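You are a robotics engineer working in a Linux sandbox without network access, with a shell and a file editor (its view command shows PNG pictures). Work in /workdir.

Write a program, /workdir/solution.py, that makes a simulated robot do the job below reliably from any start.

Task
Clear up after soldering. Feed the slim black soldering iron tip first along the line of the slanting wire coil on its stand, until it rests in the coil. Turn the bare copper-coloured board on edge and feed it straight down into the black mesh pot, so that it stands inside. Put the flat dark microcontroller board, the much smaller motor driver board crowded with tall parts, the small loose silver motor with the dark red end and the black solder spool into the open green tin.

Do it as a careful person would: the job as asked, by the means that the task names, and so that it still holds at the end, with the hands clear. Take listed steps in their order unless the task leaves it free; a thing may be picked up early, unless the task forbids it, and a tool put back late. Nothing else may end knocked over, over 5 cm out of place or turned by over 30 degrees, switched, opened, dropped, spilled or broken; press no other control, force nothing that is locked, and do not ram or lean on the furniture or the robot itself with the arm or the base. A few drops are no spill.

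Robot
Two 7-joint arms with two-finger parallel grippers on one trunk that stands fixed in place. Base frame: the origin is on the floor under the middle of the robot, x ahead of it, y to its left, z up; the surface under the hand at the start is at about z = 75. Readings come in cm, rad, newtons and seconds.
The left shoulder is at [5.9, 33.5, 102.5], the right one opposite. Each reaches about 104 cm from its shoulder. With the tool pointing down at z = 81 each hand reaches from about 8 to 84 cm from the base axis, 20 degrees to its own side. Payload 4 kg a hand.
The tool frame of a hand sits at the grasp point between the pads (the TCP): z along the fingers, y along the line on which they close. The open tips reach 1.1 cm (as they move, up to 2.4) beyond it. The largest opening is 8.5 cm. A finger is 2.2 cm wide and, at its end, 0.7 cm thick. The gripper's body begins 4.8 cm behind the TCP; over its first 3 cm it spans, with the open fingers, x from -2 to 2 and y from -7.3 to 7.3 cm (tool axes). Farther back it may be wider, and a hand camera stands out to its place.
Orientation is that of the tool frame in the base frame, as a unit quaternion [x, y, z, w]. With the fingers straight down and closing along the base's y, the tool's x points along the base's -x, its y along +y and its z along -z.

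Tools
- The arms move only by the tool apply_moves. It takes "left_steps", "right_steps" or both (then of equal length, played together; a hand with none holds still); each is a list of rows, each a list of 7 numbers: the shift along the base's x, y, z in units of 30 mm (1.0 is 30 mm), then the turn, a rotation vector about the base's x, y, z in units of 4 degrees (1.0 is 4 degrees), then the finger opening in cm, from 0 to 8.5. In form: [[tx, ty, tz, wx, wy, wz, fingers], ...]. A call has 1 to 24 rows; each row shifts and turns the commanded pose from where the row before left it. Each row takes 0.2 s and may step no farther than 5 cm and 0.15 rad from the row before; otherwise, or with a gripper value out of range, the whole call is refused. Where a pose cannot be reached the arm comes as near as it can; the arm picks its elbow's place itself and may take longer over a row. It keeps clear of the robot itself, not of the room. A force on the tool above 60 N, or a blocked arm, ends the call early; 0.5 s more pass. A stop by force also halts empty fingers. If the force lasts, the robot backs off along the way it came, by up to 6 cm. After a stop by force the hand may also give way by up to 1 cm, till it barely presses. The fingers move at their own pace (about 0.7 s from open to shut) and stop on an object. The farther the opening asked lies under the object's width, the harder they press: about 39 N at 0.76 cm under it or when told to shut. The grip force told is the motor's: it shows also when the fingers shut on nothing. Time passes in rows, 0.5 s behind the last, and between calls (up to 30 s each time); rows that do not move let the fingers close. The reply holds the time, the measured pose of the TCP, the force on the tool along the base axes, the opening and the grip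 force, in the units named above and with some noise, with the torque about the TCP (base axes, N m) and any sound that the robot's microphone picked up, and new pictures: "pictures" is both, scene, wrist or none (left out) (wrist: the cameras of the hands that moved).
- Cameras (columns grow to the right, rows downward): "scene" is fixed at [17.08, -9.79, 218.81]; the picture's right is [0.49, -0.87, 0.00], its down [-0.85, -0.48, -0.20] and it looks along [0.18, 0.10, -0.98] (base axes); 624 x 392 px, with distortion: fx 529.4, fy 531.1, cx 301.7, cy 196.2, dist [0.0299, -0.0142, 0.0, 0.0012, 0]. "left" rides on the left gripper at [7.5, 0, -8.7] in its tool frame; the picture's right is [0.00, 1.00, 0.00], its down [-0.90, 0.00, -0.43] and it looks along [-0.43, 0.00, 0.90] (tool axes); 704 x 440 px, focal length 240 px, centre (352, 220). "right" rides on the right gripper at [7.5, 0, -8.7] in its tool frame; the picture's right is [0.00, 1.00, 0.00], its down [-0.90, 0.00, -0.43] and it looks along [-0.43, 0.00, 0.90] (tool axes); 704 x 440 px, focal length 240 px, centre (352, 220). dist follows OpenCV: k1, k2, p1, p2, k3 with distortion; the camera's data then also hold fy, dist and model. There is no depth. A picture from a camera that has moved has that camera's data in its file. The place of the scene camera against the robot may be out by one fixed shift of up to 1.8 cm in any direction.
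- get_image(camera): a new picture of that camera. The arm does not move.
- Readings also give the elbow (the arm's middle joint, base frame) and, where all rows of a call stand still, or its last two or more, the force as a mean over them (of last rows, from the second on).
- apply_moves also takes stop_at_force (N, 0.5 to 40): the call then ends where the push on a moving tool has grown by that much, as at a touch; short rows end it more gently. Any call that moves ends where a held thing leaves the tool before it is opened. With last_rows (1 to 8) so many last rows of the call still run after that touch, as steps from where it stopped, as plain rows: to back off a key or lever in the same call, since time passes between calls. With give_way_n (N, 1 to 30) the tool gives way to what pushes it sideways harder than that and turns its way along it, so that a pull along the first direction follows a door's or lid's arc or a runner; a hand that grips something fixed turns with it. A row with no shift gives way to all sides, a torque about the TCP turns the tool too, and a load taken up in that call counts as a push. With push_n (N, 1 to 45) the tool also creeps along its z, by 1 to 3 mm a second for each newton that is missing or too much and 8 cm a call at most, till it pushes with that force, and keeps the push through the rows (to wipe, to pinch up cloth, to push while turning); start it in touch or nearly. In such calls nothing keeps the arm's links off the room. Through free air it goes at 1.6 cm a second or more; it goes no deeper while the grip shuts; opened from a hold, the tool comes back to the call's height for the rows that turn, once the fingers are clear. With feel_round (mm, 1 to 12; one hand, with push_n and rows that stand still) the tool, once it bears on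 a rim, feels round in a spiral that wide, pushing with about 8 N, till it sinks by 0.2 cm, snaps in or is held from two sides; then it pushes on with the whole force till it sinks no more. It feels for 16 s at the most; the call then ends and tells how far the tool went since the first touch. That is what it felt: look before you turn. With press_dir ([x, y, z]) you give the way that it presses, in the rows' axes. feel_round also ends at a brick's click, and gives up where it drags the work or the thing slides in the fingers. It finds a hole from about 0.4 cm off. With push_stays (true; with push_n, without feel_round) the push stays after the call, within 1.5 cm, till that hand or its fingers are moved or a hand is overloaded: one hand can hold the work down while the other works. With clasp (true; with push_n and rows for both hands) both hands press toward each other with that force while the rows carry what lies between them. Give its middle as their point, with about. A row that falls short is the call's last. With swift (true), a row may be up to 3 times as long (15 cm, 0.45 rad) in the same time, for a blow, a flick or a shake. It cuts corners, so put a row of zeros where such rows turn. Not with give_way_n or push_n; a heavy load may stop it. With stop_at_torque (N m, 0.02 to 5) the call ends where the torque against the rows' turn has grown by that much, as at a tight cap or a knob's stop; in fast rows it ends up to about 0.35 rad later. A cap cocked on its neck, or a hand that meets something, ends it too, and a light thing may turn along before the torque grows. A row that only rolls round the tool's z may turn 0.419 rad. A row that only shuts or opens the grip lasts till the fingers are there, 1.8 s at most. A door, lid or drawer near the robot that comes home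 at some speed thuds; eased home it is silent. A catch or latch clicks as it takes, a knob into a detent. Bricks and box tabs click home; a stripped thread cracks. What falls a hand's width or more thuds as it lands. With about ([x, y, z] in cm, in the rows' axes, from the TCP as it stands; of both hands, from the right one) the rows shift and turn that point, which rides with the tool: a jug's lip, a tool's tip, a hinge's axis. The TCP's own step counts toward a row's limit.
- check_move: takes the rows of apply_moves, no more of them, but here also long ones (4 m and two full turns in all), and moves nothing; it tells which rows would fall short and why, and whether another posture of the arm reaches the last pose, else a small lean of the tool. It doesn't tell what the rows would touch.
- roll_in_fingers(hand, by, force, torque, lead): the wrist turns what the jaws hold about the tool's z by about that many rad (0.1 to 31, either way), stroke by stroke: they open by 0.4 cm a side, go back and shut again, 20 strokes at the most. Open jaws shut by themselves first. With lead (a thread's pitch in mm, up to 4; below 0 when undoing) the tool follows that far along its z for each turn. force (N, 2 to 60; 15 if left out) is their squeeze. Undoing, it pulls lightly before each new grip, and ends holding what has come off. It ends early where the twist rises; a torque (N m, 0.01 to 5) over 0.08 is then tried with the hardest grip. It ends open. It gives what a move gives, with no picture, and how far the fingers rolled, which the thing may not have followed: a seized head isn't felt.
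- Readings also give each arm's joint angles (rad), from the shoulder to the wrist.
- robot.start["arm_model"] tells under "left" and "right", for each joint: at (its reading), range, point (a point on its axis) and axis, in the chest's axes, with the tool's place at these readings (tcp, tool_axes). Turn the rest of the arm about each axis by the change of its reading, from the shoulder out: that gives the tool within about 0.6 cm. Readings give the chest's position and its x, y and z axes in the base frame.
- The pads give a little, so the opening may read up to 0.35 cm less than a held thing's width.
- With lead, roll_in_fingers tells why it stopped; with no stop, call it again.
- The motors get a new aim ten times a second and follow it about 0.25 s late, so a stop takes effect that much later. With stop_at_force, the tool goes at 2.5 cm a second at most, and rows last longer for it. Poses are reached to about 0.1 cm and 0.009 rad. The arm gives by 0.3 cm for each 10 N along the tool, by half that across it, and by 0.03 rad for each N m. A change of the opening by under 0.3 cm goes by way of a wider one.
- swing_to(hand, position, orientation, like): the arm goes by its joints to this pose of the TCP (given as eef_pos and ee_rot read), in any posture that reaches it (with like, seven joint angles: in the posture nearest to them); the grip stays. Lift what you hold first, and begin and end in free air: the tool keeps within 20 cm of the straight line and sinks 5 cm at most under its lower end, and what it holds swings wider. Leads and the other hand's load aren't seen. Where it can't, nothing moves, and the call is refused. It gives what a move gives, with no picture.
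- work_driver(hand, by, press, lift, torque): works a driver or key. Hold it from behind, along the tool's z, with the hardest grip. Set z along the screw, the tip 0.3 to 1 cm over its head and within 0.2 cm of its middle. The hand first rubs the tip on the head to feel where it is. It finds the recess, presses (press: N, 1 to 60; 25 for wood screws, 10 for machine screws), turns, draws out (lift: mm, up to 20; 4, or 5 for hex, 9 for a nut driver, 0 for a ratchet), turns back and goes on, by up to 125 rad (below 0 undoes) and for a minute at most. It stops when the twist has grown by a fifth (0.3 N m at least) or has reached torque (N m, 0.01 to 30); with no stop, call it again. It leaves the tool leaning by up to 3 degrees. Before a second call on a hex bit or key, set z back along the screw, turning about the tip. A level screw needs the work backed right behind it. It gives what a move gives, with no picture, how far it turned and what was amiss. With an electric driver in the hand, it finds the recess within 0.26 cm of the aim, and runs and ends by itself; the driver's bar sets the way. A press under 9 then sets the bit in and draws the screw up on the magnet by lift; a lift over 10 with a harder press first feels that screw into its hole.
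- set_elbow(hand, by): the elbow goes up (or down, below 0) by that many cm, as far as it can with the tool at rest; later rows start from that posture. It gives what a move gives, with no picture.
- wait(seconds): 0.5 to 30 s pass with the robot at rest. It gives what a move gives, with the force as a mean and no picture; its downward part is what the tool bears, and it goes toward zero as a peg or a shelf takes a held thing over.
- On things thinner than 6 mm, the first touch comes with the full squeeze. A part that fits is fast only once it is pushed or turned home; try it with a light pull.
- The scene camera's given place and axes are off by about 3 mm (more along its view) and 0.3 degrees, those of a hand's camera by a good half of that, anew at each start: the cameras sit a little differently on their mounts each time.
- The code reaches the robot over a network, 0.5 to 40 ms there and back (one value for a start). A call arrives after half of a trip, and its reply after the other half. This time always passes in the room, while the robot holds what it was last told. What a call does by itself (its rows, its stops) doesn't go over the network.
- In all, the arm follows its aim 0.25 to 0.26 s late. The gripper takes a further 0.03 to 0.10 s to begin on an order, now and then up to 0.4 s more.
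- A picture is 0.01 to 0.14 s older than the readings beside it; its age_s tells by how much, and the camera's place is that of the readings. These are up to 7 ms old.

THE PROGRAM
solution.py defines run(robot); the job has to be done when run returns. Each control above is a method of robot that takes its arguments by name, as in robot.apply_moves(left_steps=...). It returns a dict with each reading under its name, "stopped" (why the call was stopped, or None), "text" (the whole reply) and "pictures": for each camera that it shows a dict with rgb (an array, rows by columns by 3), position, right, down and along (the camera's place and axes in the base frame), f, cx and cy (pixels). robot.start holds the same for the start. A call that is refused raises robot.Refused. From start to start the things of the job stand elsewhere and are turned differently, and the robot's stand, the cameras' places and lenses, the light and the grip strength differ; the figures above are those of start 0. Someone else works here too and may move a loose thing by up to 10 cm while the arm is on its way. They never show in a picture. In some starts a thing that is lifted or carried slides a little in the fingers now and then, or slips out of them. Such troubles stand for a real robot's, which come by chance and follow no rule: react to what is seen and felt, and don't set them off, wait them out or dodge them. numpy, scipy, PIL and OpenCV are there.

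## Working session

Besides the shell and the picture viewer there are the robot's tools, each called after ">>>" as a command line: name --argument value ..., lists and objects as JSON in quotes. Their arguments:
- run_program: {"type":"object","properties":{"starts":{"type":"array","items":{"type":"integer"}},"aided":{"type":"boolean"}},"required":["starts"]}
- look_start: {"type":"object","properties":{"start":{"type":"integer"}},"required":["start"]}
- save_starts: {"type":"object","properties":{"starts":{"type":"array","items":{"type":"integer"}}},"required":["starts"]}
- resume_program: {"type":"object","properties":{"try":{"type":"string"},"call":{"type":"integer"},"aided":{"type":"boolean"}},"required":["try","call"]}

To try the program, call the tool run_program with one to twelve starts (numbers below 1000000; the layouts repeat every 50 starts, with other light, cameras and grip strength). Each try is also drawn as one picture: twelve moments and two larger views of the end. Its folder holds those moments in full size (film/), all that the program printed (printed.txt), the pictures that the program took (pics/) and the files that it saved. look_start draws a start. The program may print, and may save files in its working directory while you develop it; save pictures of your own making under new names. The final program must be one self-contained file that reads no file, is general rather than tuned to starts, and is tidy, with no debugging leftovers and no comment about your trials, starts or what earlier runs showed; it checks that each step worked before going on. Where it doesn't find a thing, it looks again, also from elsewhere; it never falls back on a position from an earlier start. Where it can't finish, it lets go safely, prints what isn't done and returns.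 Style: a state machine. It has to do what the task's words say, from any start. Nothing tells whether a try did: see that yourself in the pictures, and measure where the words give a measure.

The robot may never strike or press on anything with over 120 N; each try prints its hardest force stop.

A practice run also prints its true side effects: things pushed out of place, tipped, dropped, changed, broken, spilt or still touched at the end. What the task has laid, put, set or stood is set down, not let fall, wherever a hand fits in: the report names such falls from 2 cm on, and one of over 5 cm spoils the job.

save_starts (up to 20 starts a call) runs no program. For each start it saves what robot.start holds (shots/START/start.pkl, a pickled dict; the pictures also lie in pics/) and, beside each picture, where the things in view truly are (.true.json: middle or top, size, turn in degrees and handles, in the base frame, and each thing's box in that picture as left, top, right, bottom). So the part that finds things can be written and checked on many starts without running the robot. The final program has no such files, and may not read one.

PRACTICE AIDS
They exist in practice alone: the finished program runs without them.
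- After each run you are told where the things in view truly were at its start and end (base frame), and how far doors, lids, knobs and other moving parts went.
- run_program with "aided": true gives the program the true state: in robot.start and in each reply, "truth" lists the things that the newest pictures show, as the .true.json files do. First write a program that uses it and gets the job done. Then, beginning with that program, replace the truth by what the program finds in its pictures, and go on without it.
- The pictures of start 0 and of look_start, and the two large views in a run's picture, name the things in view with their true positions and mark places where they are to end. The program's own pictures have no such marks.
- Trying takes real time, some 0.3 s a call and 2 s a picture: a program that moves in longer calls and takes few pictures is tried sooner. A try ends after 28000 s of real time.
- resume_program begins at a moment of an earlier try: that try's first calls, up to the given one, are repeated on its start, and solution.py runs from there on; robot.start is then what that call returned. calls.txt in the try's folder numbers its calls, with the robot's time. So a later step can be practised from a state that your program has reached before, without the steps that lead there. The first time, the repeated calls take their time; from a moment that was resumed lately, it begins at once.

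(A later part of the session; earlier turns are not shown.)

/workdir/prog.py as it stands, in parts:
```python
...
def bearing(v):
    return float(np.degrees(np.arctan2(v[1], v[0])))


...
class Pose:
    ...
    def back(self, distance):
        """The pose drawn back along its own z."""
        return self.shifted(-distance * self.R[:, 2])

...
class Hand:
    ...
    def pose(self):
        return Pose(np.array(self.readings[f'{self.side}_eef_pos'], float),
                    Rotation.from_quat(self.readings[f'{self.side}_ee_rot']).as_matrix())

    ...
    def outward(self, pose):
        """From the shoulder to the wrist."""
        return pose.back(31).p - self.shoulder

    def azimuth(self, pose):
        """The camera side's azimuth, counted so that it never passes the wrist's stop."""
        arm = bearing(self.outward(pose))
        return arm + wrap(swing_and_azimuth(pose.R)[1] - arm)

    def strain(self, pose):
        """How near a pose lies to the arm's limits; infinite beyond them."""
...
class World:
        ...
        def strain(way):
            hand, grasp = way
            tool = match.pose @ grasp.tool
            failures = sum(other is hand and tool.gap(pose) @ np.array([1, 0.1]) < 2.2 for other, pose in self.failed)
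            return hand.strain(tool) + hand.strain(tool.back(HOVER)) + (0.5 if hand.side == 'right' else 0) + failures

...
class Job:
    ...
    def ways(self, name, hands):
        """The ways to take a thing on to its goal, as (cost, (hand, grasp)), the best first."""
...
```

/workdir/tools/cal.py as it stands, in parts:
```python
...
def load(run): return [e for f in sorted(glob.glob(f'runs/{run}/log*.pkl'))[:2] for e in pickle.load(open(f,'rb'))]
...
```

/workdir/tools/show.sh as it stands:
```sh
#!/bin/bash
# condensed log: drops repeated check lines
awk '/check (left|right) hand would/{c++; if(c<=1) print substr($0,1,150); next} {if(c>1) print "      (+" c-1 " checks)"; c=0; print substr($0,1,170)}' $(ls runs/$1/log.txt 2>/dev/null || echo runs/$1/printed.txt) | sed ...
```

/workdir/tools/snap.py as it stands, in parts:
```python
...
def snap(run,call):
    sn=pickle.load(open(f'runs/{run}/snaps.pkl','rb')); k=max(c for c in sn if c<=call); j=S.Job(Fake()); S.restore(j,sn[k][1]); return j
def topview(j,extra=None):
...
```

>>> run_program --starts '[57,72,52,62,61,70]' --aided true

```text
start 57: the program ran to its end; ended at 637 s after 431 calls; force stops 0; side effects: none; picture: runs/033_start57/film.png
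truly, at the start (base frame, cm): cordless soldering iron middle [48.8, -8.8, 75.6], turned -90.0 degrees; iron stand coil top [67.0, -6.0, 76.2], turned -90.0 degrees; copper perfboard middle [55.2, -18.1, 75.1], turned -83.0 degrees; pen pot top [55.7, -51.5, 75.4], turned 97.0 degrees; microcontroller board middle [74.1, 12.6, 75.7], turned 167.0 degrees; battery tin top [55.5, 19.6, 75.4], turned 160.0 degrees; motor driver board middle [64.9, -2.2, 76.4], turned -177.0 degrees; small brushed motor middle [65.7, 45.1, 76.2], turned 68.0 degrees; solder spool middle [57.9, 39.2, 76.7], turned 63.0 degrees; iron stand middle [67.0, -8.0, 78.2], turned -90.0 degrees; battery tin middle [55.5, 19.6, 77.5], turned 160.0 degrees; data cable middle [77.6, -16.2, 75.3]; usb plug middle [82.3, -11.2, 75.4], turned 17.0 degrees; pen pot middle [55.7, -51.5, 79.9], turned 97.0 degrees
truly, at the end (base frame, cm): cordless soldering iron middle [67.0, -9.2, 81.1], turned 18.0 degrees; iron stand coil top [67.0, -5.5, 76.2], turned -90.0 degrees; copper perfboard middle [55.7, -53.3, 78.6], turned 179.0 degrees; pen pot top [55.7, -51.5, 75.4], turned 97.0 degrees; microcontroller board middle [57.9, 17.7, 76.1], turned 116.0 degrees; battery tin top [55.5, 19.6, 75.4], turned 160.0 degrees; motor driver board middle [56.1, 22.9, 76.8], turned 80.0 degrees; small brushed motor middle [50.1, 17.2, 76.5], turned 161.0 degrees; solder spool middle [51.0, 21.4, 77.1], turned 42.0 degrees; pen pot middle [55.7, -51.5, 79.9], turned 97.0 degrees; anticlockwise propeller middle [73.9, 58.5, 98.0], turned -90.0 degrees; battery tin middle [55.5, 19.6, 77.5], turned 160.0 degrees
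truly, parts that move: transmitter power switch slides from 0 (shut) to 8 (open) mm: 0 at the start, 0 to 0 on the way, 0 at the end; front right motor turns from 0 (shut) to 360 (open) degrees: -0 at the start, -0 to -0 on the way, -0 at the end; front left motor turns from 0 (shut) to 360 (open) degrees: 0 at the start, 0 to 0 on the way, 0 at the end; roll trim slider slides from -8 (shut) to 8 (open) mm: -0 at the start, -0 to -0 on the way, -0 at the end; pitch stick turns from 0 (shut) to 24 (open) degrees: 0 at the start, 0 to 0 on the way, 0 at the end; sprung minus contact slides from 0 (shut) to 5 (open) mm: -0 at the start, -0 to -0 on the way, -0 at the end; kitchen scale tare button slides from 0 (shut) to 2 (open) mm: -0 at the start, -0 to -0 on the way, -0 at the end; iron power switch slides from 0 (shut) to 6 (open) mm: 0 at the start, 0 to 0 on the way, 0 at the end
setbacks {} done 6 cpu 164

start 72: the program ran to its end; ended at 671 s after 729 calls; force stops 0; side effects: none; picture: runs/033_start72/film.png
truly, at the start (base frame, cm): cordless soldering iron middle [38.8, -8.8, 75.6], turned -90.0 degrees; iron stand coil top [57.0, -6.0, 76.2], turned -90.0 degrees; copper perfboard middle [39.2, -27.1, 75.1], turned -109.0 degrees; pen pot top [57.5, -45.1, 75.4], turned 79.0 degrees; microcontroller board middle [38.0, 4.7, 75.7], turned -27.0 degrees; battery tin top [50.5, 11.0, 75.4], turned -90.0 degrees; motor driver board middle [65.4, 17.0, 76.4], turned 106.0 degrees; small brushed motor middle [51.2, 46.4, 76.2], turned -60.0 degrees; solder spool middle [49.5, 53.3, 76.7], turned 81.0 degrees; battery tin middle [50.5, 11.0, 77.5], turned -90.0 degrees; iron power switch middle [35.8, -8.0, 75.3], slid to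 0.0 (shut 0.0, open 0.6); iron stand middle [57.0, -8.0, 78.2], turned -90.0 degrees; earphone splitter middle [66.6, 32.4, 75.3], turned 165.0 degrees; transmitter power switch middle [74.6, 13.9, 81.0], slid to 0.0 (shut 0.0, open 0.8); anticlockwise propeller middle [63.9, 58.5, 98.0], turned -90.0 degrees; front left motor middle [63.9, 58.5, 94.8], turned to 0.0 degrees (shut 0.0, open 360.0)
truly, at the end (base frame, cm): cordless soldering iron middle [56.9, -9.1, 81.1], turned 17.0 degrees; iron stand coil top [56.9, -5.3, 76.2], turned -90.0 degrees; copper perfboard middle [57.6, -46.9, 78.6], turned -177.0 degrees; pen pot top [57.5, -45.1, 75.4], turned 79.0 degrees; microcontroller board middle [49.1, 10.2, 76.1], turned 90.0 degrees; battery tin top [50.5, 11.0, 75.4], turned -90.0 degrees; motor driver board middle [65.4, 17.0, 76.4], turned 106.0 degrees; small brushed motor middle [51.2, 46.4, 76.2], turned -60.0 degrees; solder spool middle [49.5, 53.3, 76.7], turned 81.0 degrees; round data plug middle [74.2, 8.2, 77.1], turned -14.0 degrees; battery tin middle [50.5, 11.0, 77.5], turned -90.0 degrees; radio transmitter middle [82.8, 17.7, 77.9], turned -14.0 degrees; earphone splitter middle [66.6, 32.4, 75.3], turned 165.0 degrees; broken propeller middle [76.3, 31.0, 75.3], turned 121.0 degrees; earbud cord middle [78.7, 32.9, 75.2]; iron stand middle [56.9, -7.3, 78.2], turned -90.0 degrees
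truly, parts that move: iron power switch slides from 0 (shut) to 6 (open) mm: 0 at the start, 0 to 0 on the way, 0 at the end; transmitter power switch slides from 0 (shut) to 8 (open) mm: 0 at the start, 0 to 0 on the way, 0 at the end; front left motor turns from 0 (shut) to 360 (open) degrees: 0 at the start, 0 to 0 on the way, 0 at the end; front right motor turns from 0 (shut) to 360 (open) degrees: -0 at the start, -0 to -0 on the way, -0 at the end; pitch stick turns from 0 (shut) to 24 (open) degrees: 0 at the start, 0 to 0 on the way, 0 at the end; roll gimbal turns from 0 (shut) to 24 (open) degrees: -0 at the start, -0 to -0 on the way, -0 at the end; sprung minus contact slides from 0 (shut) to 5 (open) mm: -0 at the start, -0 to -0 on the way, -0 at the end; kitchen scale tare button slides from 0 (shut) to 2 (open) mm: -0 at the start, -0 to -0 on the way, -0 at the end
^^^^^^^^^^^^^^^^^^^^^^^^^^^^^^^^^^^^^^^^^^^^^^^^^^^^^^
  File "solution.py", line 1003, in play
    reply = self.robot.apply_moves(**{f'{self.side}_steps': rows[first:first + 24]}, **options)
  File "solution.py", line 2113, in apply_moves
    s.n+=1; rep=s.note(s.r.apply_moves(**k)); h='left' if 'left_steps' in k else 'right'
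                ~~~~~~^^^^^^^^^^^^^^^^^^^^^^
  File "solution.py", line 2098, in note
    if s.n>LIMIT+(RESUME[0] if RESUME else 0): raise RuntimeError('call limit')
                                               ^^^^^^^^^^^^^^^^^^^^^^^^^^^^^^^^
RuntimeError: call limit

setbacks {'spool': 9} done 3 cpu 438

start 52: the program ran to its end; ended at 1044 s after 516 calls; force stops 0; side effects: none; picture: runs/033_start52/film.png
truly, at the start (base frame, cm): cordless soldering iron middle [38.8, -8.8, 75.6], turned -90.0 degrees; iron stand coil top [57.0, -6.0, 76.2], turned -90.0 degrees; copper perfboard middle [52.7, -24.1, 75.1], turned -107.0 degrees; pen pot top [39.1, -47.6, 75.4], turned 168.0 degrees; microcontroller board middle [46.4, -0.7, 75.7], turned -123.0 degrees; battery tin top [46.8, 22.3, 75.4], turned 130.0 degrees; motor driver board middle [56.8, 3.9, 76.4], turned 168.0 degrees; small brushed motor middle [40.3, 49.3, 76.2], turned -19.0 degrees; solder spool middle [53.5, 52.3, 76.7], turned -167.0 degrees; iron stand middle [57.0, -8.0, 78.2], turned -90.0 degrees; anticlockwise propeller middle [63.9, 58.5, 98.0], turned -90.0 degrees; front left motor middle [63.9, 58.5, 94.8], turned to 0.0 degrees (shut 0.0, open 360.0); data cable middle [67.6, -16.2, 75.3]; iron power switch middle [35.8, -8.0, 75.3], slid to 0.0 (shut 0.0, open 0.6); battery tin middle [46.8, 22.3, 77.5], turned 130.0 degrees; clockwise propeller middle [84.1, 33.4, 98.0], turned -90.0 degrees
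truly, at the end (base frame, cm): cordless soldering iron middle [57.0, -8.9, 81.1], turned 16.0 degrees; iron stand coil top [57.0, -5.2, 76.2], turned -90.0 degrees; copper perfboard middle [39.2, -49.1, 78.5], turned -176.0 degrees; pen pot top [39.1, -47.6, 75.4], turned 168.0 degrees; microcontroller board middle [50.1, 18.9, 76.1], turned -140.0 degrees; battery tin top [46.8, 22.3, 75.4], turned 130.0 degrees; motor driver board middle [42.8, 21.1, 76.8], turned -49.0 degrees; small brushed motor middle [47.7, 26.6, 76.5], turned -50.0 degrees; solder spool middle [53.5, 52.3, 76.7], turned -167.0 degrees; pen pot middle [39.1, -47.6, 79.9], turned 168.0 degrees; anticlockwise propeller middle [63.9, 58.5, 98.0], turned -90.0 degrees; front left motor middle [63.9, 58.5, 94.8], turned to 0.0 degrees (shut 0.0, open 360.0); battery tin middle [46.8, 22.3, 77.5], turned 130.0 degrees; iron power switch middle [56.2, -11.0, 83.3], slid to 0.0 (shut 0.0, open 0.6); bench brush middle [70.0, -46.0, 76.4], turned -80.0 degrees
truly, parts that move: front left motor turns from 0 (shut) to 360 (open) degrees: 0 at the start, 0 to 0 on the way, 0 at the end; iron power switch slides from 0 (shut) to 6 (open) mm: 0 at the start, 0 to 0 on the way, 0 at the end; transmitter power switch slides from 0 (shut) to 8 (open) mm: 0 at the start, 0 to 0 on the way, 0 at the end; roll gimbal turns from 0 (shut) to 24 (open) degrees: -0 at the start, -0 to -0 on the way, -0 at the end; front right motor turns from 0 (shut) to 360 (open) degrees: -0 at the start, -0 to -0 on the way, -0 at the end; pitch stick turns from 0 (shut) to 24 (open) degrees: 0 at the start, 0 to 0 on the way, 0 at the end; right channel knob turns from 0 (shut) to 270 (open) degrees: 0 at the start, 0 to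 0 on the way, 0 at the end; sprung minus contact slides from 0 (shut) to 5 (open) mm: -0 at the start, -0 to -0 on the way, -0 at the end
setbacks {'spool': 9} done 5 cpu 354

start 62: the program ran to its end; ended at 468 s after 301 calls; force stops 0; side effects: none; picture: runs/033_start62/film.png
truly, at the start (base frame, cm): cordless soldering iron middle [38.8, -13.8, 75.6], turned -90.0 degrees; iron stand coil top [57.0, -11.0, 76.2], turned -90.0 degrees; copper perfboard middle [54.9, -30.1, 75.1], turned 21.0 degrees; pen pot top [55.8, -46.9, 75.4], turned 176.0 degrees; microcontroller board middle [38.3, 1.9, 75.7], turned 156.0 degrees; battery tin top [44.5, 18.0, 75.4], turned -138.0 degrees; motor driver board middle [59.2, 6.0, 76.4], turned 160.0 degrees; small brushed motor middle [51.4, 48.0, 76.2], turned 162.0 degrees; solder spool middle [52.8, 34.0, 76.7], turned -154.0 degrees; battery tin middle [44.5, 18.0, 77.5], turned -138.0 degrees; iron stand middle [57.0, -13.0, 78.2], turned -90.0 degrees; earphone splitter middle [66.6, 27.4, 75.3], turned 165.0 degrees; clockwise propeller middle [84.1, 28.4, 98.0], turned -90.0 degrees; front right motor middle [84.1, 28.4, 94.8], turned to -0.0 degrees (shut 0.0, open 360.0); anticlockwise propeller middle [63.9, 53.5, 98.0], turned -90.0 degrees; front left motor middle [63.9, 53.5, 94.8], turned to 0.0 degrees (shut 0.0, open 360.0)
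truly, at the end (base frame, cm): cordless soldering iron middle [57.1, -13.9, 81.1], turned 16.0 degrees; iron stand coil top [57.1, -10.1, 76.2], turned -90.0 degrees; copper perfboard middle [55.8, -48.6, 78.6], turned 0.0 degrees; pen pot top [55.8, -46.9, 75.4], turned 176.0 degrees; microcontroller board middle [41.6, 15.3, 76.1], turned -47.0 degrees; battery tin top [44.5, 18.0, 75.4], turned -138.0 degrees; motor driver board middle [42.9, 22.0, 76.8], turned -135.0 degrees; small brushed motor middle [47.2, 16.5, 76.5], turned 125.0 degrees; solder spool middle [48.2, 21.1, 77.1], turned -115.0 degrees; anticlockwise propeller middle [63.9, 53.5, 98.0], turned -90.0 degrees; front left motor middle [63.9, 53.5, 94.8], turned to 0.0 degrees (shut 0.0, open 360.0); pen pot middle [55.8, -46.9, 79.9], turned 176.0 degrees; battery tin middle [44.5, 18.0, 77.5], turned -138.0 degrees; iron power switch middle [56.3, -15.9, 83.3], slid to 0.0 (shut 0.0, open 0.6); bench brush middle [70.0, -51.0, 76.4], turned -80.0 degrees
truly, parts that move: front right motor turns from 0 (shut) to 360 (open) degrees: -0 at the start, -0 to -0 on the way, -0 at the end; front left motor turns from 0 (shut) to 360 (open) degrees: 0 at the start, 0 to 0 on the way, 0 at the end; roll gimbal turns from 0 (shut) to 24 (open) degrees: -0 at the start, -0 to -0 on the way, -0 at the end; transmitter power switch slides from 0 (shut) to 8 (open) mm: 0 at the start, 0 to 0 on the way, 0 at the end; yaw trim slider slides from -8 (shut) to 8 (open) mm: -0 at the start, -0 to -0 on the way, -0 at the end; roll trim slider slides from -8 (shut) to 8 (open) mm: -0 at the start, -0 to -0 on the way, -0 at the end; pitch stick turns from 0 (shut) to 24 (open) degrees: 0 at the start, 0 to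 0 on the way, 0 at the end; kitchen scale tare button slides from 0 (shut) to 2 (open) mm: -0 at the start, -0 to -0 on the way, -0 at the end
setbacks {} done 6 cpu 125

start 61: the program ran to its end; ended at 508 s after 330 calls; force stops 0; side effects: none; picture: runs/033_start61/film.png
truly, at the start (base frame, cm): cordless soldering iron middle [48.8, -8.8, 75.6], turned -90.0 degrees; iron stand coil top [67.0, -6.0, 76.2], turned -90.0 degrees; copper perfboard middle [66.4, -30.5, 75.1], turned -63.0 degrees; pen pot top [70.1, -41.7, 75.4], turned 159.0 degrees; microcontroller board middle [50.2, 3.4, 75.7], turned 62.0 degrees; battery tin top [55.0, 28.4, 75.4], turned 103.0 degrees; motor driver board middle [62.5, -16.1, 76.4], turned -61.0 degrees; small brushed motor middle [57.6, 44.0, 76.2], turned 155.0 degrees; solder spool middle [76.9, 24.5, 76.7], turned 70.0 degrees; iron stand middle [67.0, -8.0, 78.2], turned -90.0 degrees; battery tin middle [55.0, 28.4, 77.5], turned 103.0 degrees; data cable middle [77.6, -16.2, 75.3]; pen pot middle [70.1, -41.7, 79.9], turned 159.0 degrees; usb plug middle [82.3, -11.2, 75.4], turned 17.0 degrees
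truly, at the end (base frame, cm): cordless soldering iron middle [67.0, -9.0, 81.1], turned 18.0 degrees; iron stand coil top [67.0, -5.3, 76.2], turned -90.0 degrees; copper perfboard middle [70.3, -43.4, 78.6], turned 0.0 degrees; pen pot top [70.1, -41.7, 75.4], turned 159.0 degrees; microcontroller board middle [56.1, 24.2, 76.1], turned 12.0 degrees; battery tin top [55.0, 28.4, 75.4], turned 103.0 degrees; motor driver board middle [54.9, 29.1, 76.8], turned -166.0 degrees; small brushed motor middle [58.7, 32.2, 76.5], turned 103.0 degrees; solder spool middle [54.1, 33.5, 77.1], turned 159.0 degrees; battery tin middle [55.0, 28.4, 77.5], turned 103.0 degrees; anticlockwise propeller middle [73.9, 58.5, 98.0], turned -90.0 degrees; pen pot middle [70.1, -41.7, 79.9], turned 159.0 degrees
truly, parts that move: front left motor turns from 0 (shut) to 360 (open) degrees: 0 at the start, 0 to 0 on the way, 0 at the end; transmitter power switch slides from 0 (shut) to 8 (open) mm: 0 at the start, 0 to 0 on the way, 0 at the end; roll trim slider slides from -8 (shut) to 8 (open) mm: -0 at the start, -0 to -0 on the way, -0 at the end; pitch stick turns from 0 (shut) to 24 (open) degrees: 0 at the start, 0 to 0 on the way, 0 at the end; kitchen scale tare button slides from 0 (shut) to 2 (open) mm: -0 at the start, -0 to -0 on the way, -0 at the end; sprung minus contact slides from 0 (shut) to 5 (open) mm: -0 at the start, -0 to -0 on the way, -0 at the end; roll gimbal turns from 0 (shut) to 24 (open) degrees: -0 at the start, -0 to -0 on the way, -0 at the end; iron power switch slides from 0 (shut) to 6 (open) mm: 0 at the start, 0 to 0 on the way, 0 at the end
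setbacks {} done 6 cpu 139

start 70: the program ran to its end; ended at 513 s after 340 calls; force stops 0; side effects: none; picture: runs/033_start70/film.png
truly, at the start (base frame, cm): cordless soldering iron middle [48.8, -13.8, 75.6], turned -90.0 degrees; iron stand coil top [67.0, -11.0, 76.2], turned -90.0 degrees; copper perfboard middle [65.3, -41.7, 75.1], turned 125.0 degrees; pen pot top [61.6, -52.4, 75.4], turned 5.0 degrees; microcontroller board middle [48.8, -5.0, 75.7], turned -9.0 degrees; battery tin top [57.0, 14.6, 75.4], turned -4.0 degrees; motor driver board middle [60.0, -6.0, 76.4], turned 60.0 degrees; small brushed motor middle [65.6, 31.9, 76.2], turned 79.0 degrees; solder spool middle [59.5, 39.7, 76.7], turned 105.0 degrees; battery tin middle [57.0, 14.6, 77.5], turned -4.0 degrees; iron stand middle [67.0, -13.0, 78.2], turned -90.0 degrees; pen pot middle [61.6, -52.4, 79.9], turned 5.0 degrees; data cable middle [77.6, -21.2, 75.3]
truly, at the end (base frame, cm): cordless soldering iron middle [67.1, -14.1, 81.1], turned 17.0 degrees; iron stand coil top [67.0, -10.3, 76.2], turned -89.0 degrees; copper perfboard middle [61.6, -54.2, 78.6], turned -179.0 degrees; pen pot top [61.6, -52.4, 75.4], turned 5.0 degrees; microcontroller board middle [61.5, 14.3, 76.1], turned 87.0 degrees; battery tin top [57.0, 14.6, 75.4], turned -4.0 degrees; motor driver board middle [54.9, 10.4, 76.8], turned -2.0 degrees; small brushed motor middle [55.5, 18.4, 76.5], turned -4.0 degrees; solder spool middle [52.1, 15.1, 77.1], turned 171.0 degrees; pen pot middle [61.6, -52.4, 79.9], turned 5.0 degrees; anticlockwise propeller middle [73.9, 53.5, 98.0], turned -90.0 degrees; iron power switch middle [66.3, -16.1, 83.3], slid to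 0.0 (shut 0.0, open 0.6); battery tin middle [57.0, 14.6, 77.5], turned -4.0 degrees
truly, parts that move: front right motor turns from 0 (shut) to 360 (open) degrees: -0 at the start, -0 to -0 on the way, -0 at the end; front left motor turns from 0 (shut) to 360 (open) degrees: 0 at the start, 0 to 0 on the way, 0 at the end; transmitter power switch slides from 0 (shut) to 8 (open) mm: 0 at the start, 0 to 0 on the way, 0 at the end; roll trim slider slides from -8 (shut) to 8 (open) mm: -0 at the start, -0 to -0 on the way, -0 at the end; pitch stick turns from 0 (shut) to 24 (open) degrees: 0 at the start, 0 to 0 on the way, 0 at the end; sprung minus contact slides from 0 (shut) to 5 (open) mm: -0 at the start, -0 to -0 on the way, -0 at the end; roll gimbal turns from 0 (shut) to 24 (open) degrees: -0 at the start, -0 to -0 on the way, -0 at the end; iron power switch slides from 0 (shut) to 6 (open) mm: 0 at the start, 0 to 0 on the way, 0 at the end
setbacks {} done 6 cpu 128
```

```bash
cd /workdir; tools/show.sh 033_start72 | sed -n '/take_part spool/,$p' | head -50; echo ======; tools/show.sh 033_start52 | sed -n '/take_part spool/,$p' | head -60; grep "survey spool" runs/033_start[57]2/log.txt
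```

```text
[245] take_part spool/spool t=331.0 cpu=109
   [246] check left hand would fall short: row 3, 4 (row 3: joint 6, 7 at its end (1 is at the shoulder); short by 13.8 cm and 0.559 rad; another post
      (+40 checks)
spool: no clear way for the left hand
[286] recover spool/spool t=331.0 cpu=146
[287] take_part spool/spool t=372.8 cpu=147
   [288] check left hand would fall short: row 3, 4 (row 3: joint 6, 7 at its end (1 is at the shoulder); short by 15.6 cm and 0.646 rad; another post
      (+54 checks)
spool: no clear way for the left hand
[342] recover spool/spool t=372.8 cpu=184
[342] take_part spool/spool t=372.8 cpu=185
   [343] check left hand would fall short: row 3, 4 (row 3: joint 6, 7 at its end (1 is at the shoulder); short by 15.6 cm and 0.646 rad; another post
      (+54 checks)
spool: no clear way for the left hand
[397] recover spool/spool t=372.8 cpu=222
[397] take_part spool/spool t=372.8 cpu=223
   [398] check left hand would fall short: row 3, 4 (row 3: joint 6, 7 at its end (1 is at the shoulder); short by 15.6 cm and 0.646 rad; another post
      (+54 checks)
spool: no clear way for the left hand
[452] recover spool/spool t=372.8 cpu=256
[452] take_part spool/spool t=372.8 cpu=257
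   [453] check left hand would fall short: row 3, 4 (row 3: joint 6, 7 at its end (1 is at the shoulder); short by 15.6 cm and 0.646 rad; another post
      (+54 checks)
spool: no clear way for the left hand
[507] recover spool/spool t=372.8 cpu=292
[507] take_part spool/spool t=372.8 cpu=293
   [508] check left hand would fall short: row 3, 4 (row 3: joint 6, 7 at its end (1 is at the shoulder); short by 15.6 cm and 0.646 rad; another post
      (+54 checks)
spool: no clear way for the left hand
[562] recover spool/spool t=372.8 cpu=331
[562] take_part spool/spool t=372.8 cpu=332
   [563] check left hand would fall short: row 3, 4 (row 3: joint 6, 7 at its end (1 is at the shoulder); short by 15.6 cm and 0.646 rad; another post
      (+54 checks)
spool: no clear way for the left hand
[617] recover spool/spool t=372.8 cpu=367
[617] take_part spool/spool t=372.8 cpu=368
   [618] check left hand would fall short: row 3, 4 (row 3: joint 6, 7 at its end (1 is at the shoulder); short by 15.6 cm and 0.646 rad; another post
      (+54 checks)
spool: no clear way for the left hand
[672] recover spool/spool t=372.8 cpu=402
[672] take_part spool/spool t=372.8 cpu=402
   [673] check left hand would fall short: row 3, 4 (row 3: joint 6, 7 at its end (1 is at the shoulder); short by 15.6 cm and 0.646 rad; another post
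      (+54 checks)
spool: no clear way for the left hand
[727] recover spool/spool t=372.8 cpu=433
[727] take_part driver/driver t=372.8 cpu=435
Traceback (most recent call last):
  File "solution.py", line 2169, in run
    else: job.run()
          ~~~~~~~^^
======
[207] take_part spool/spool t=315.5 cpu=109
   [211] spot r2.5 v1 spool#8 0.23 seen 0.66 [49.45 55.32 75.  ] 16 err [-4.05  3.02] -0.3
   [211] spot r14 v1 None
   [219] spot r2.5 v2 spool#8 0.89 seen 0.98 [53.49 52.25 75.  ] -3 err [-0.01 -0.05] -0.1
   [226] spot r2.5 v1 None
   [226] spot r14 v1 spool#8 0.42 seen 0.59 [43.43 58.96 75.  ] 10 err [-10.07   6.66] -0.3
   [235] spot r2.5 v2 spool#8 0.89 seen 0.98 [53.49 52.26 75.  ] 3 err [-0.01 -0.04] 0.3
spool: no clear way for the left hand
[235] recover spool/spool t=389.3 cpu=137
[236] take_part spool/spool t=397.6 cpu=138
   [239] spot r2.5 v1 None
   [239] spot r14 v1 None
   [247] spot r2.5 v2 spool#8 0.56 seen 0.98 [53.56 52.27 75.  ] 3 err [ 0.06 -0.03] 0.2
   [254] spot r2.5 v1 None
   [254] spot r14 v1 spool#8 0.39 seen 0.64 [43.72 58.95 75.  ] 9 err [-9.78  6.65] 0.1
   [263] spot r2.5 v2 spool#8 0.91 seen 0.98 [53.5  52.28 75.  ] 4 err [ 0.   -0.02] -0.3
spool: no clear way for the left hand
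[263] recover spool/spool t=459.1 cpu=164
[264] take_part spool/spool t=468.6 cpu=165
   [267] spot r2.5 v1 None
   [267] spot r14 v1 None
   [275] spot r2.5 v2 spool#8 0.56 seen 0.98 [53.51 52.28 75.  ] 4 err [ 0.01 -0.02] -0.1
   [282] spot r2.5 v1 None
   [282] spot r14 v1 spool#8 0.43 seen 0.59 [43.28 58.89 75.  ] 1 err [-10.22   6.59] -0.3
   [291] spot r2.5 v2 spool#8 0.89 seen 0.98 [53.48 52.29 75.  ] 4 err [-0.02 -0.01] -0.5
spool: no clear way for the left hand
[291] recover spool/spool t=531.3 cpu=190
[292] take_part spool/spool t=538.9 cpu=191
   [295] spot r2.5 v1 None
   [295] spot r14 v1 None
   [303] spot r2.5 v2 spool#8 0.60 seen 0.98 [53.54 52.27 75.  ] 6 err [ 0.04 -0.03] -0.1
   [310] spot r2.5 v1 None
   [310] spot r14 v1 spool#8 0.39 seen 0.59 [43.54 58.89 75.  ] 1 err [-9.96  6.59] -0.2
   [319] spot r2.5 v2 spool#8 0.89 seen 0.98 [53.49 52.26 75.  ] 4 err [-0.01 -0.04] -0.0
spool: no clear way for the left hand
[319] recover spool/spool t=597.5 cpu=215
[320] take_part spool/spool t=606.9 cpu=216
   [323] spot r2.5 v1 None
   [323] spot r14 v1 None
   [331] spot r2.5 v2 spool#8 0.56 seen 0.98 [53.53 52.26 75.  ] 4 err [ 0.03 -0.04] 0.2
   [338] spot r2.5 v1 None
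   [338] spot r14 v1 spool#8 0.42 seen 0.58 [43.57 59.01 75.  ] 4 err [-9.93  6.71] 0.2
   [347] spot r2.5 v2 spool#8 0.90 seen 0.98 [53.48 52.26 75.  ] 4 err [-0.02 -0.04] 0.2
spool: no clear way for the left hand
[347] recover spool/spool t=670.8 cpu=243
[348] take_part spool/spool t=680.5 cpu=244
   [351] spot r2.5 v1 spool#8 0.22 seen 0.66 [49.42 55.28 75.  ] -43 err [-4.08  2.98] 0.0
   [351] spot r14 v1 spool#8 0.51 seen 0.45 [52.6  55.15 75.  ] 1 err [-0.9   2.85] 0.1
   [359] spot r2.5 v2 spool#8 0.57 seen 0.98 [53.55 52.28 75.  ] 4 err [ 0.05 -0.02] -0.2
   [366] spot r2.5 v1 None
   [366] spot r14 v1 spool#8 0.39 seen 0.60 [43.51 58.97 75.  ] 13 err [-9.99  6.67] -0.4
   [375] spot r2.5 v2 spool#8 0.90 seen 0.98 [53.51 52.25 75.  ] 2 err [ 0.01 -0.05] 0.1
spool: no clear way for the left hand
[375] recover spool/spool t=740.6 cpu=270
[376] take_part spool/spool t=750.7 cpu=271
   [379] spot r2.5 v1 None
   [379] spot r14 v1 None
   [387] spot r2.5 v2 spool#8 0.57 seen 0.98 [53.55 52.26 75.  ] 5 err [ 0.05 -0.04] -0.0
   [394] spot r2.5 v1 None
   [394] spot r14 v1 spool#8 0.42 seen 0.60 [43.42 58.84 75.  ] 1 err [-10.08   6.54] -0.4
runs/033_start52/log.txt:   survey spool#8 0.81 seen 1.00 [53.61 52.19 75.  ] 6 err [ 0.11 -0.11] -0.4
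runs/033_start72/log.txt:   survey spool#8 0.82 seen 1.00 [49.5  53.08 75.  ] 0 err [-0.   -0.22] 0.4
```

```bash
cd /workdir; sed -n '/take_part spool/,$p' runs/033_start72/log.txt | head -100 | awk 'NR%6==2' | cut -c1-230; cat tools/plan.py | head -40; python3 - <<'E'
from tools.snap import *
for run,call in (('033_start72',246),('033_start52',208)):
    j=snap(run,call)
    for c,(h,g) in itertools.islice(j.ways('spool',j.hands),14):
        t=j.world.things['spool'].pose@g.tool
        print(round(c,2),h.side,round(h.azimuth(t)),'pitch',round(np.degrees(np.arcsin(-t.R[2,0]*-1))),'arm',round(bearing(h.outward(t))),round(np.linalg.norm(h.outward(t))),'strain',round(h.strain(t),2),round(h.strain(t.back(10)),2),g.opening)
    cv2.imwrite(f'v/top{call}.png',topview(j))
cv2.imwrite('v/top.png',np.hstack([cv2.imread('v/top246.png'),cv2.imread('v/top208.png')]))
import pickle
s=pickle.load(open('shots/0/start.pkl','rb')); print(s['arm_model']['left'])
E
```

```text
   [246] check left hand would fall short: row 3, 4 (row 3: joint 6, 7 at its end (1 is at the shoulder); short by 13.8 cm and 0.559 rad; another posture of the arm reaches the last pos
   [252] check left hand would fall short: row 2, 3, 4 (row 2: joint 6, 7 at its end (1 is at the shoulder); short by 3.2 cm and 0.14 rad; another posture of the arm reaches the last po
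   [258] check left hand would fall short: row 5, 6, 7 (row 5: joint 6, 7 at its end (1 is at the shoulder); short by 0.1 cm and 0.716 rad; another posture of the arm reaches the last p
   [264] check left hand would fall short: row 3, 4, 5, 6 (row 3: joint 6, 7 at its end (1 is at the shoulder); short by 0.1 cm and 0.192 rad; another posture of the arm reaches the las
   [270] check left hand would fall short: row 4, 5, 6 (row 4: joint 6, 7 at its end (1 is at the shoulder); short by 0.2 cm and 0.489 rad; another posture of the arm reaches the last p
   [276] check left hand would fall short: row 2, 3, 4 (row 2: joint 6, 7 at its end (1 is at the shoulder); short by 1.0 cm and 0.052 rad; another posture of the arm reaches the last p
   [282] check left hand would fall short: row 4, 5 (row 4: joint 6, 7 at its end (1 is at the shoulder); short by 0.1 cm and 0.628 rad; another posture of the arm reaches the last pose
[286] recover spool/spool t=331.0 cpu=146
   [292] check left hand would fall short: row 4, 5 (row 4: joint 6, 7 at its end (1 is at the shoulder); short by 14.8 cm and 0.611 rad; another posture of the arm reaches the last pos
   [298] check left hand would fall short: row 3, 4, 5 (row 3: joint 6, 7 at its end (1 is at the shoulder); short by 13.1 cm and 0.541 rad; another posture of the arm reaches the last 
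   [304] check left hand would fall short: row 3, 4, 5 (row 3: joint 6, 7 at its end (1 is at the shoulder); short by 5.0 cm and 0.244 rad; another posture of the arm reaches the last p
   [310] check left hand would fall short: row 2, 3, 4, 5 (row 2: joint 6, 7 at its end (1 is at the shoulder); short by 2.2 cm and 0.576 rad; another posture of the arm reaches the las
   [316] check left hand would fall short: row 3, 4, 5, 6, 7 (row 3: joint 6, 7 at its end (1 is at the shoulder); short by 0.1 cm and 0.349 rad; another posture of the arm reaches the 
   [322] check left hand would fall short: row 3, 4, 5 (row 3: joint 6, 7 at its end (1 is at the shoulder); short by 1.6 cm and 0.07 rad; another posture of the arm reaches the last po
   [328] check left hand would fall short: row 3, 4, 5 (row 3: joint 6, 7 at its end (1 is at the shoulder); short by 1.6 cm and 0.07 rad; another posture of the arm reaches the last po
   [334] check left hand would fall short: row 3, 4, 5 (row 3: joint 6, 7 at its end (1 is at the shoulder); short by 2.9 cm and 0.14 rad; another posture of the arm reaches the last po
   [340] check left hand would fall short: row 3, 4, 5 (row 3: joint 6, 7 at its end (1 is at the shoulder); short by 9.1 cm and 0.454 rad; another posture of the arm reaches the last p
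# offline dry run of the planner on true layouts
from tools.eye import *
from tools.lay2 import layout
class Fake:
    class Refused(Exception): pass
    start={'left_eef_pos':[40,42,106],'right_eef_pos':[40,-42,106],'left_ee_rot':[1,0,0,0],'right_ee_rot':[1,0,0,0],'left_grip_width':3,'right_grip_width':3,'left_joint angles':[0]*7,'right_joint angles':[0]*7}
    def check_move(s,**k): return {}
def put(h,p): h.readings[h.side+'_eef_pos']=p.p; h.readings[h.side+'_ee_rot']=Rotation.from_matrix(p.R).as_quat()
def desc(h,g,m):
    t=m.pose@g.tool; return f'{h.side[0]}{h.azimuth(t):.0f} p{np.degrees(np.arcsin(t.R[2,0])):.0f} r{np.degrees(np.arcsin(t.R[2,1])):.0f}'+(f' w{g.width}' if g.cost>=1.5 else '')
def clutter():
    c,_=pickle.load(open('runs/026_start4/clutter.pkl','rb')); c=c[cKDTree(c).query_ball_point(c,3.0,return_length=True)>20]
    m=model_of('propeller'); return np.vstack([c,standing(63.9,58.5,28.5).apply(SURFACES[m])])
def dry(s,seed=0):
    T=layout(s); J=Job(Fake()); W=J.world; t0=time.time(); rng=np.random.default_rng(seed)
    if 'pen pot' not in T and 'pen pot_top' in T: T['pen pot']=dict(centre=T['pen pot_top']['top'],yaw=0)
    if any(v not in T for v in TR.values()): return print(s,'incomplete')
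    for n in TR: W.things[n]=Match(model_of(n),standing(*tpose(T,n)),1)
    dx,dy=W.things['iron'].pose.p[:2]-(38.8,-8.8)
    W.clutter=clutter()+(dx,dy,0)
    among=cv2.convexHull(np.array([m.pose.p[:2] for m in W.things.values()],np.float32))
    W.free_spots=np.array([q for q in itertools.product(np.arange(36.0,60+dx,2),np.arange(-30.0,45,2)) if cv2.pointPolygonTest(among,q,True)>1.0])
    o=f'{s}: '
    for _ in range(20):
        try: st=J.choose().__name__
        except Trouble as e: o+=f'TROUBLE {J.step} {e}; '; J.setbacks[J.step]+=1; continue
        n=J.subject
        if st=='review': break
        if st=='choose': continue
        m=W.things[n]
        if st=='move_aside':
            J.set_aside.add(n); w=next(J.aside_ways(n,J.hands),None)
            if not w: o+=f'NOASIDE {n}; '; continue
            pl=next(J.handy_places(w[0],load_of(m,w[1]),m.pose.p)); W.things[n]=Match(m.model,pl,1); o+=f'ASIDE {n} {desc(*w,m)} {np.linalg.norm(pl.p-m.pose.p):.0f}cm; '; continue
        c,(h,g)=next(J.ways(n,[J.hand])); J.done.add(n)
        if c>1.5 or n in PARTS and abs(g.tool.R[2,2])<0.95: o+=f'{n[:3]} {c:.1f} {desc(h,g,m)}'
        else: o+=n[:1]
        if n=='iron': W.things[n]=W.seated_iron()
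        elif n=='board': del W.things[n]
        else:
1.44 left 107 pitch -24 arm 39 51 strain 0.0 0.0 6.2
1.44 left 122 pitch -24 arm 40 48 strain 0.0 0.0 6.2
1.52 left 92 pitch -24 arm 37 54 strain 0.0 0.0 6.2
1.58 left 137 pitch -24 arm 40 44 strain 0.11 0.03 6.2
1.98 left 107 pitch -24 arm 39 51 strain 0.0 0.0 5.300000000000001
1.98 left 122 pitch -24 arm 40 48 strain 0.0 0.0 5.300000000000001
1.99 left 2 pitch 34 arm 37 32 strain 0.0 0.0 6.2
1.99 left -28 pitch 34 arm 46 39 strain 0.0 0.0 6.2
1.99 left -13 pitch 34 arm 43 35 strain 0.0 0.0 6.2
1.99 left 77 pitch 34 arm 3 40 strain 0.0 0.0 6.2
2.06 left 92 pitch -24 arm 37 54 strain 0.0 0.0 5.300000000000001
2.09 left -103 pitch -24 arm 9 41 strain 0.37 0.28 6.2
2.1 left 17 pitch 34 arm 29 30 strain 0.0 0.09 6.2
2.1 left -43 pitch 34 arm 47 44 strain 0.0 0.12 6.2
2.56 left 111 pitch -34 arm 41 54 strain 0.0 0.0 6.2
2.56 left 126 pitch -34 arm 42 50 strain 0.0 0.0 6.2
2.56 left -84 pitch -34 arm 1 50 strain 0.0 0.0 6.2
2.56 left -69 pitch -34 arm 2 54 strain 0.0 0.0 6.2
2.56 left -54 pitch -34 arm 4 59 strain 0.0 0.0 6.2
2.74 left 141 pitch -34 arm 42 45 strain 0.15 0.03 6.2
2.75 left -99 pitch -34 arm 1 45 strain 0.16 0.04 6.2
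2.95 left -99 pitch -24 arm 7 46 strain 0.26 0.18 6.2
3.05 left -39 pitch -34 arm 7 62 strain 0.0 0.39 6.2
3.08 left -114 pitch -24 arm 9 43 strain 0.54 0.46 6.2
3.1 left 111 pitch -34 arm 41 54 strain 0.0 0.0 5.300000000000001
3.1 left 126 pitch -34 arm 42 50 strain 0.0 0.0 5.300000000000001
3.1 left -84 pitch -34 arm 1 50 strain 0.0 0.0 5.300000000000001
3.1 left -69 pitch -34 arm 2 54 strain 0.0 0.0 5.300000000000001
{'at': [-0.2248, 0.50684, -0.85678, 1.34198, 0.37786, 1.45892, 2.53212], 'range': [[-3.05433, 3.05433], [-2.19911, 2.19911], [-3.05433, 3.05433], [0.03491, 2.53073], [-3.05433, 3.05433], [-2.04204, 2.04204], [-3.05433, 3.05433]], 'point': [[6.0, 33.0, -12.84], [5.88, 33.52, 0.0], [15.69, 36.42, 18.39], [25.33, 38.2, 37.02], [42.0, 25.85, 34.93], [50.63, 19.81, 33.75], [50.62, 19.79, 17.01]], 'axis': [[0.0, 0.0, -1.0], [-0.223, 0.9748, 0.0], [0.4733, 0.1082, 0.8743], [0.498, 0.7857, -0.3669], [0.815, -0.5686, -0.1114], [0.5722, 0.8202, -0.0003], [0.0001, -0.0005, -1.0]], 'slides': [False, False, False, False, False, False, False], 'tcp': [50.62, 19.78, 2.8], 'tool_axes': [[-1.0, -0.0003, -0.0001], [-0.0003, 1.0, -0.0005], [0.0001, -0.0005, -1.0]]}
```

View /workdir/v/top.png

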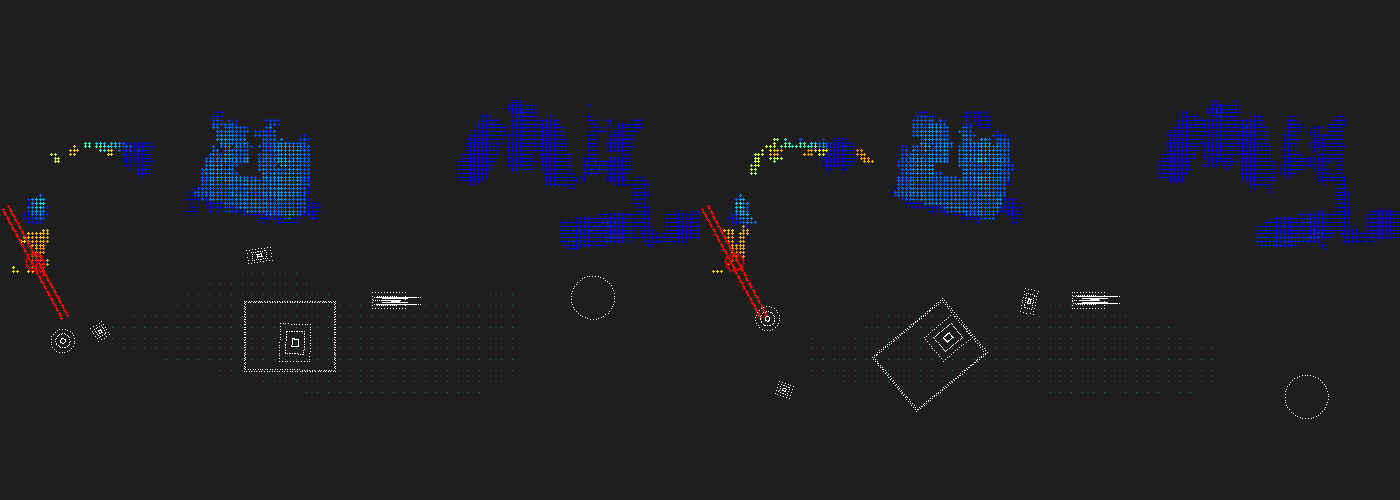

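```bash
cd /workdir; ls; wc -l src/*; cat build.sh
```

```text
build.sh
dev
pics
prog.py
runs
shots
solution.py
src
start0
tools
v
   115 src/a_head.py
   179 src/b2_shapes.py
   210 src/b_models.py
   398 src/c_vision.py
   162 src/d_arm.py
   332 src/e_world.py
   677 src/f_job.py
   102 src/z_dev.py
  2175 total
#!/bin/bash
cd /workdir/src
cat a_head.py b_models.py b2_shapes.py c_vision.py d_arm.py e_world.py f_job.py > ../prog.py
if [ "$1" = final ]; then cp ../prog.py ../solution.py; else cat ../prog.py z_dev.py > ../solution.py; fi
cd .. && python3 -c "import solution"
```

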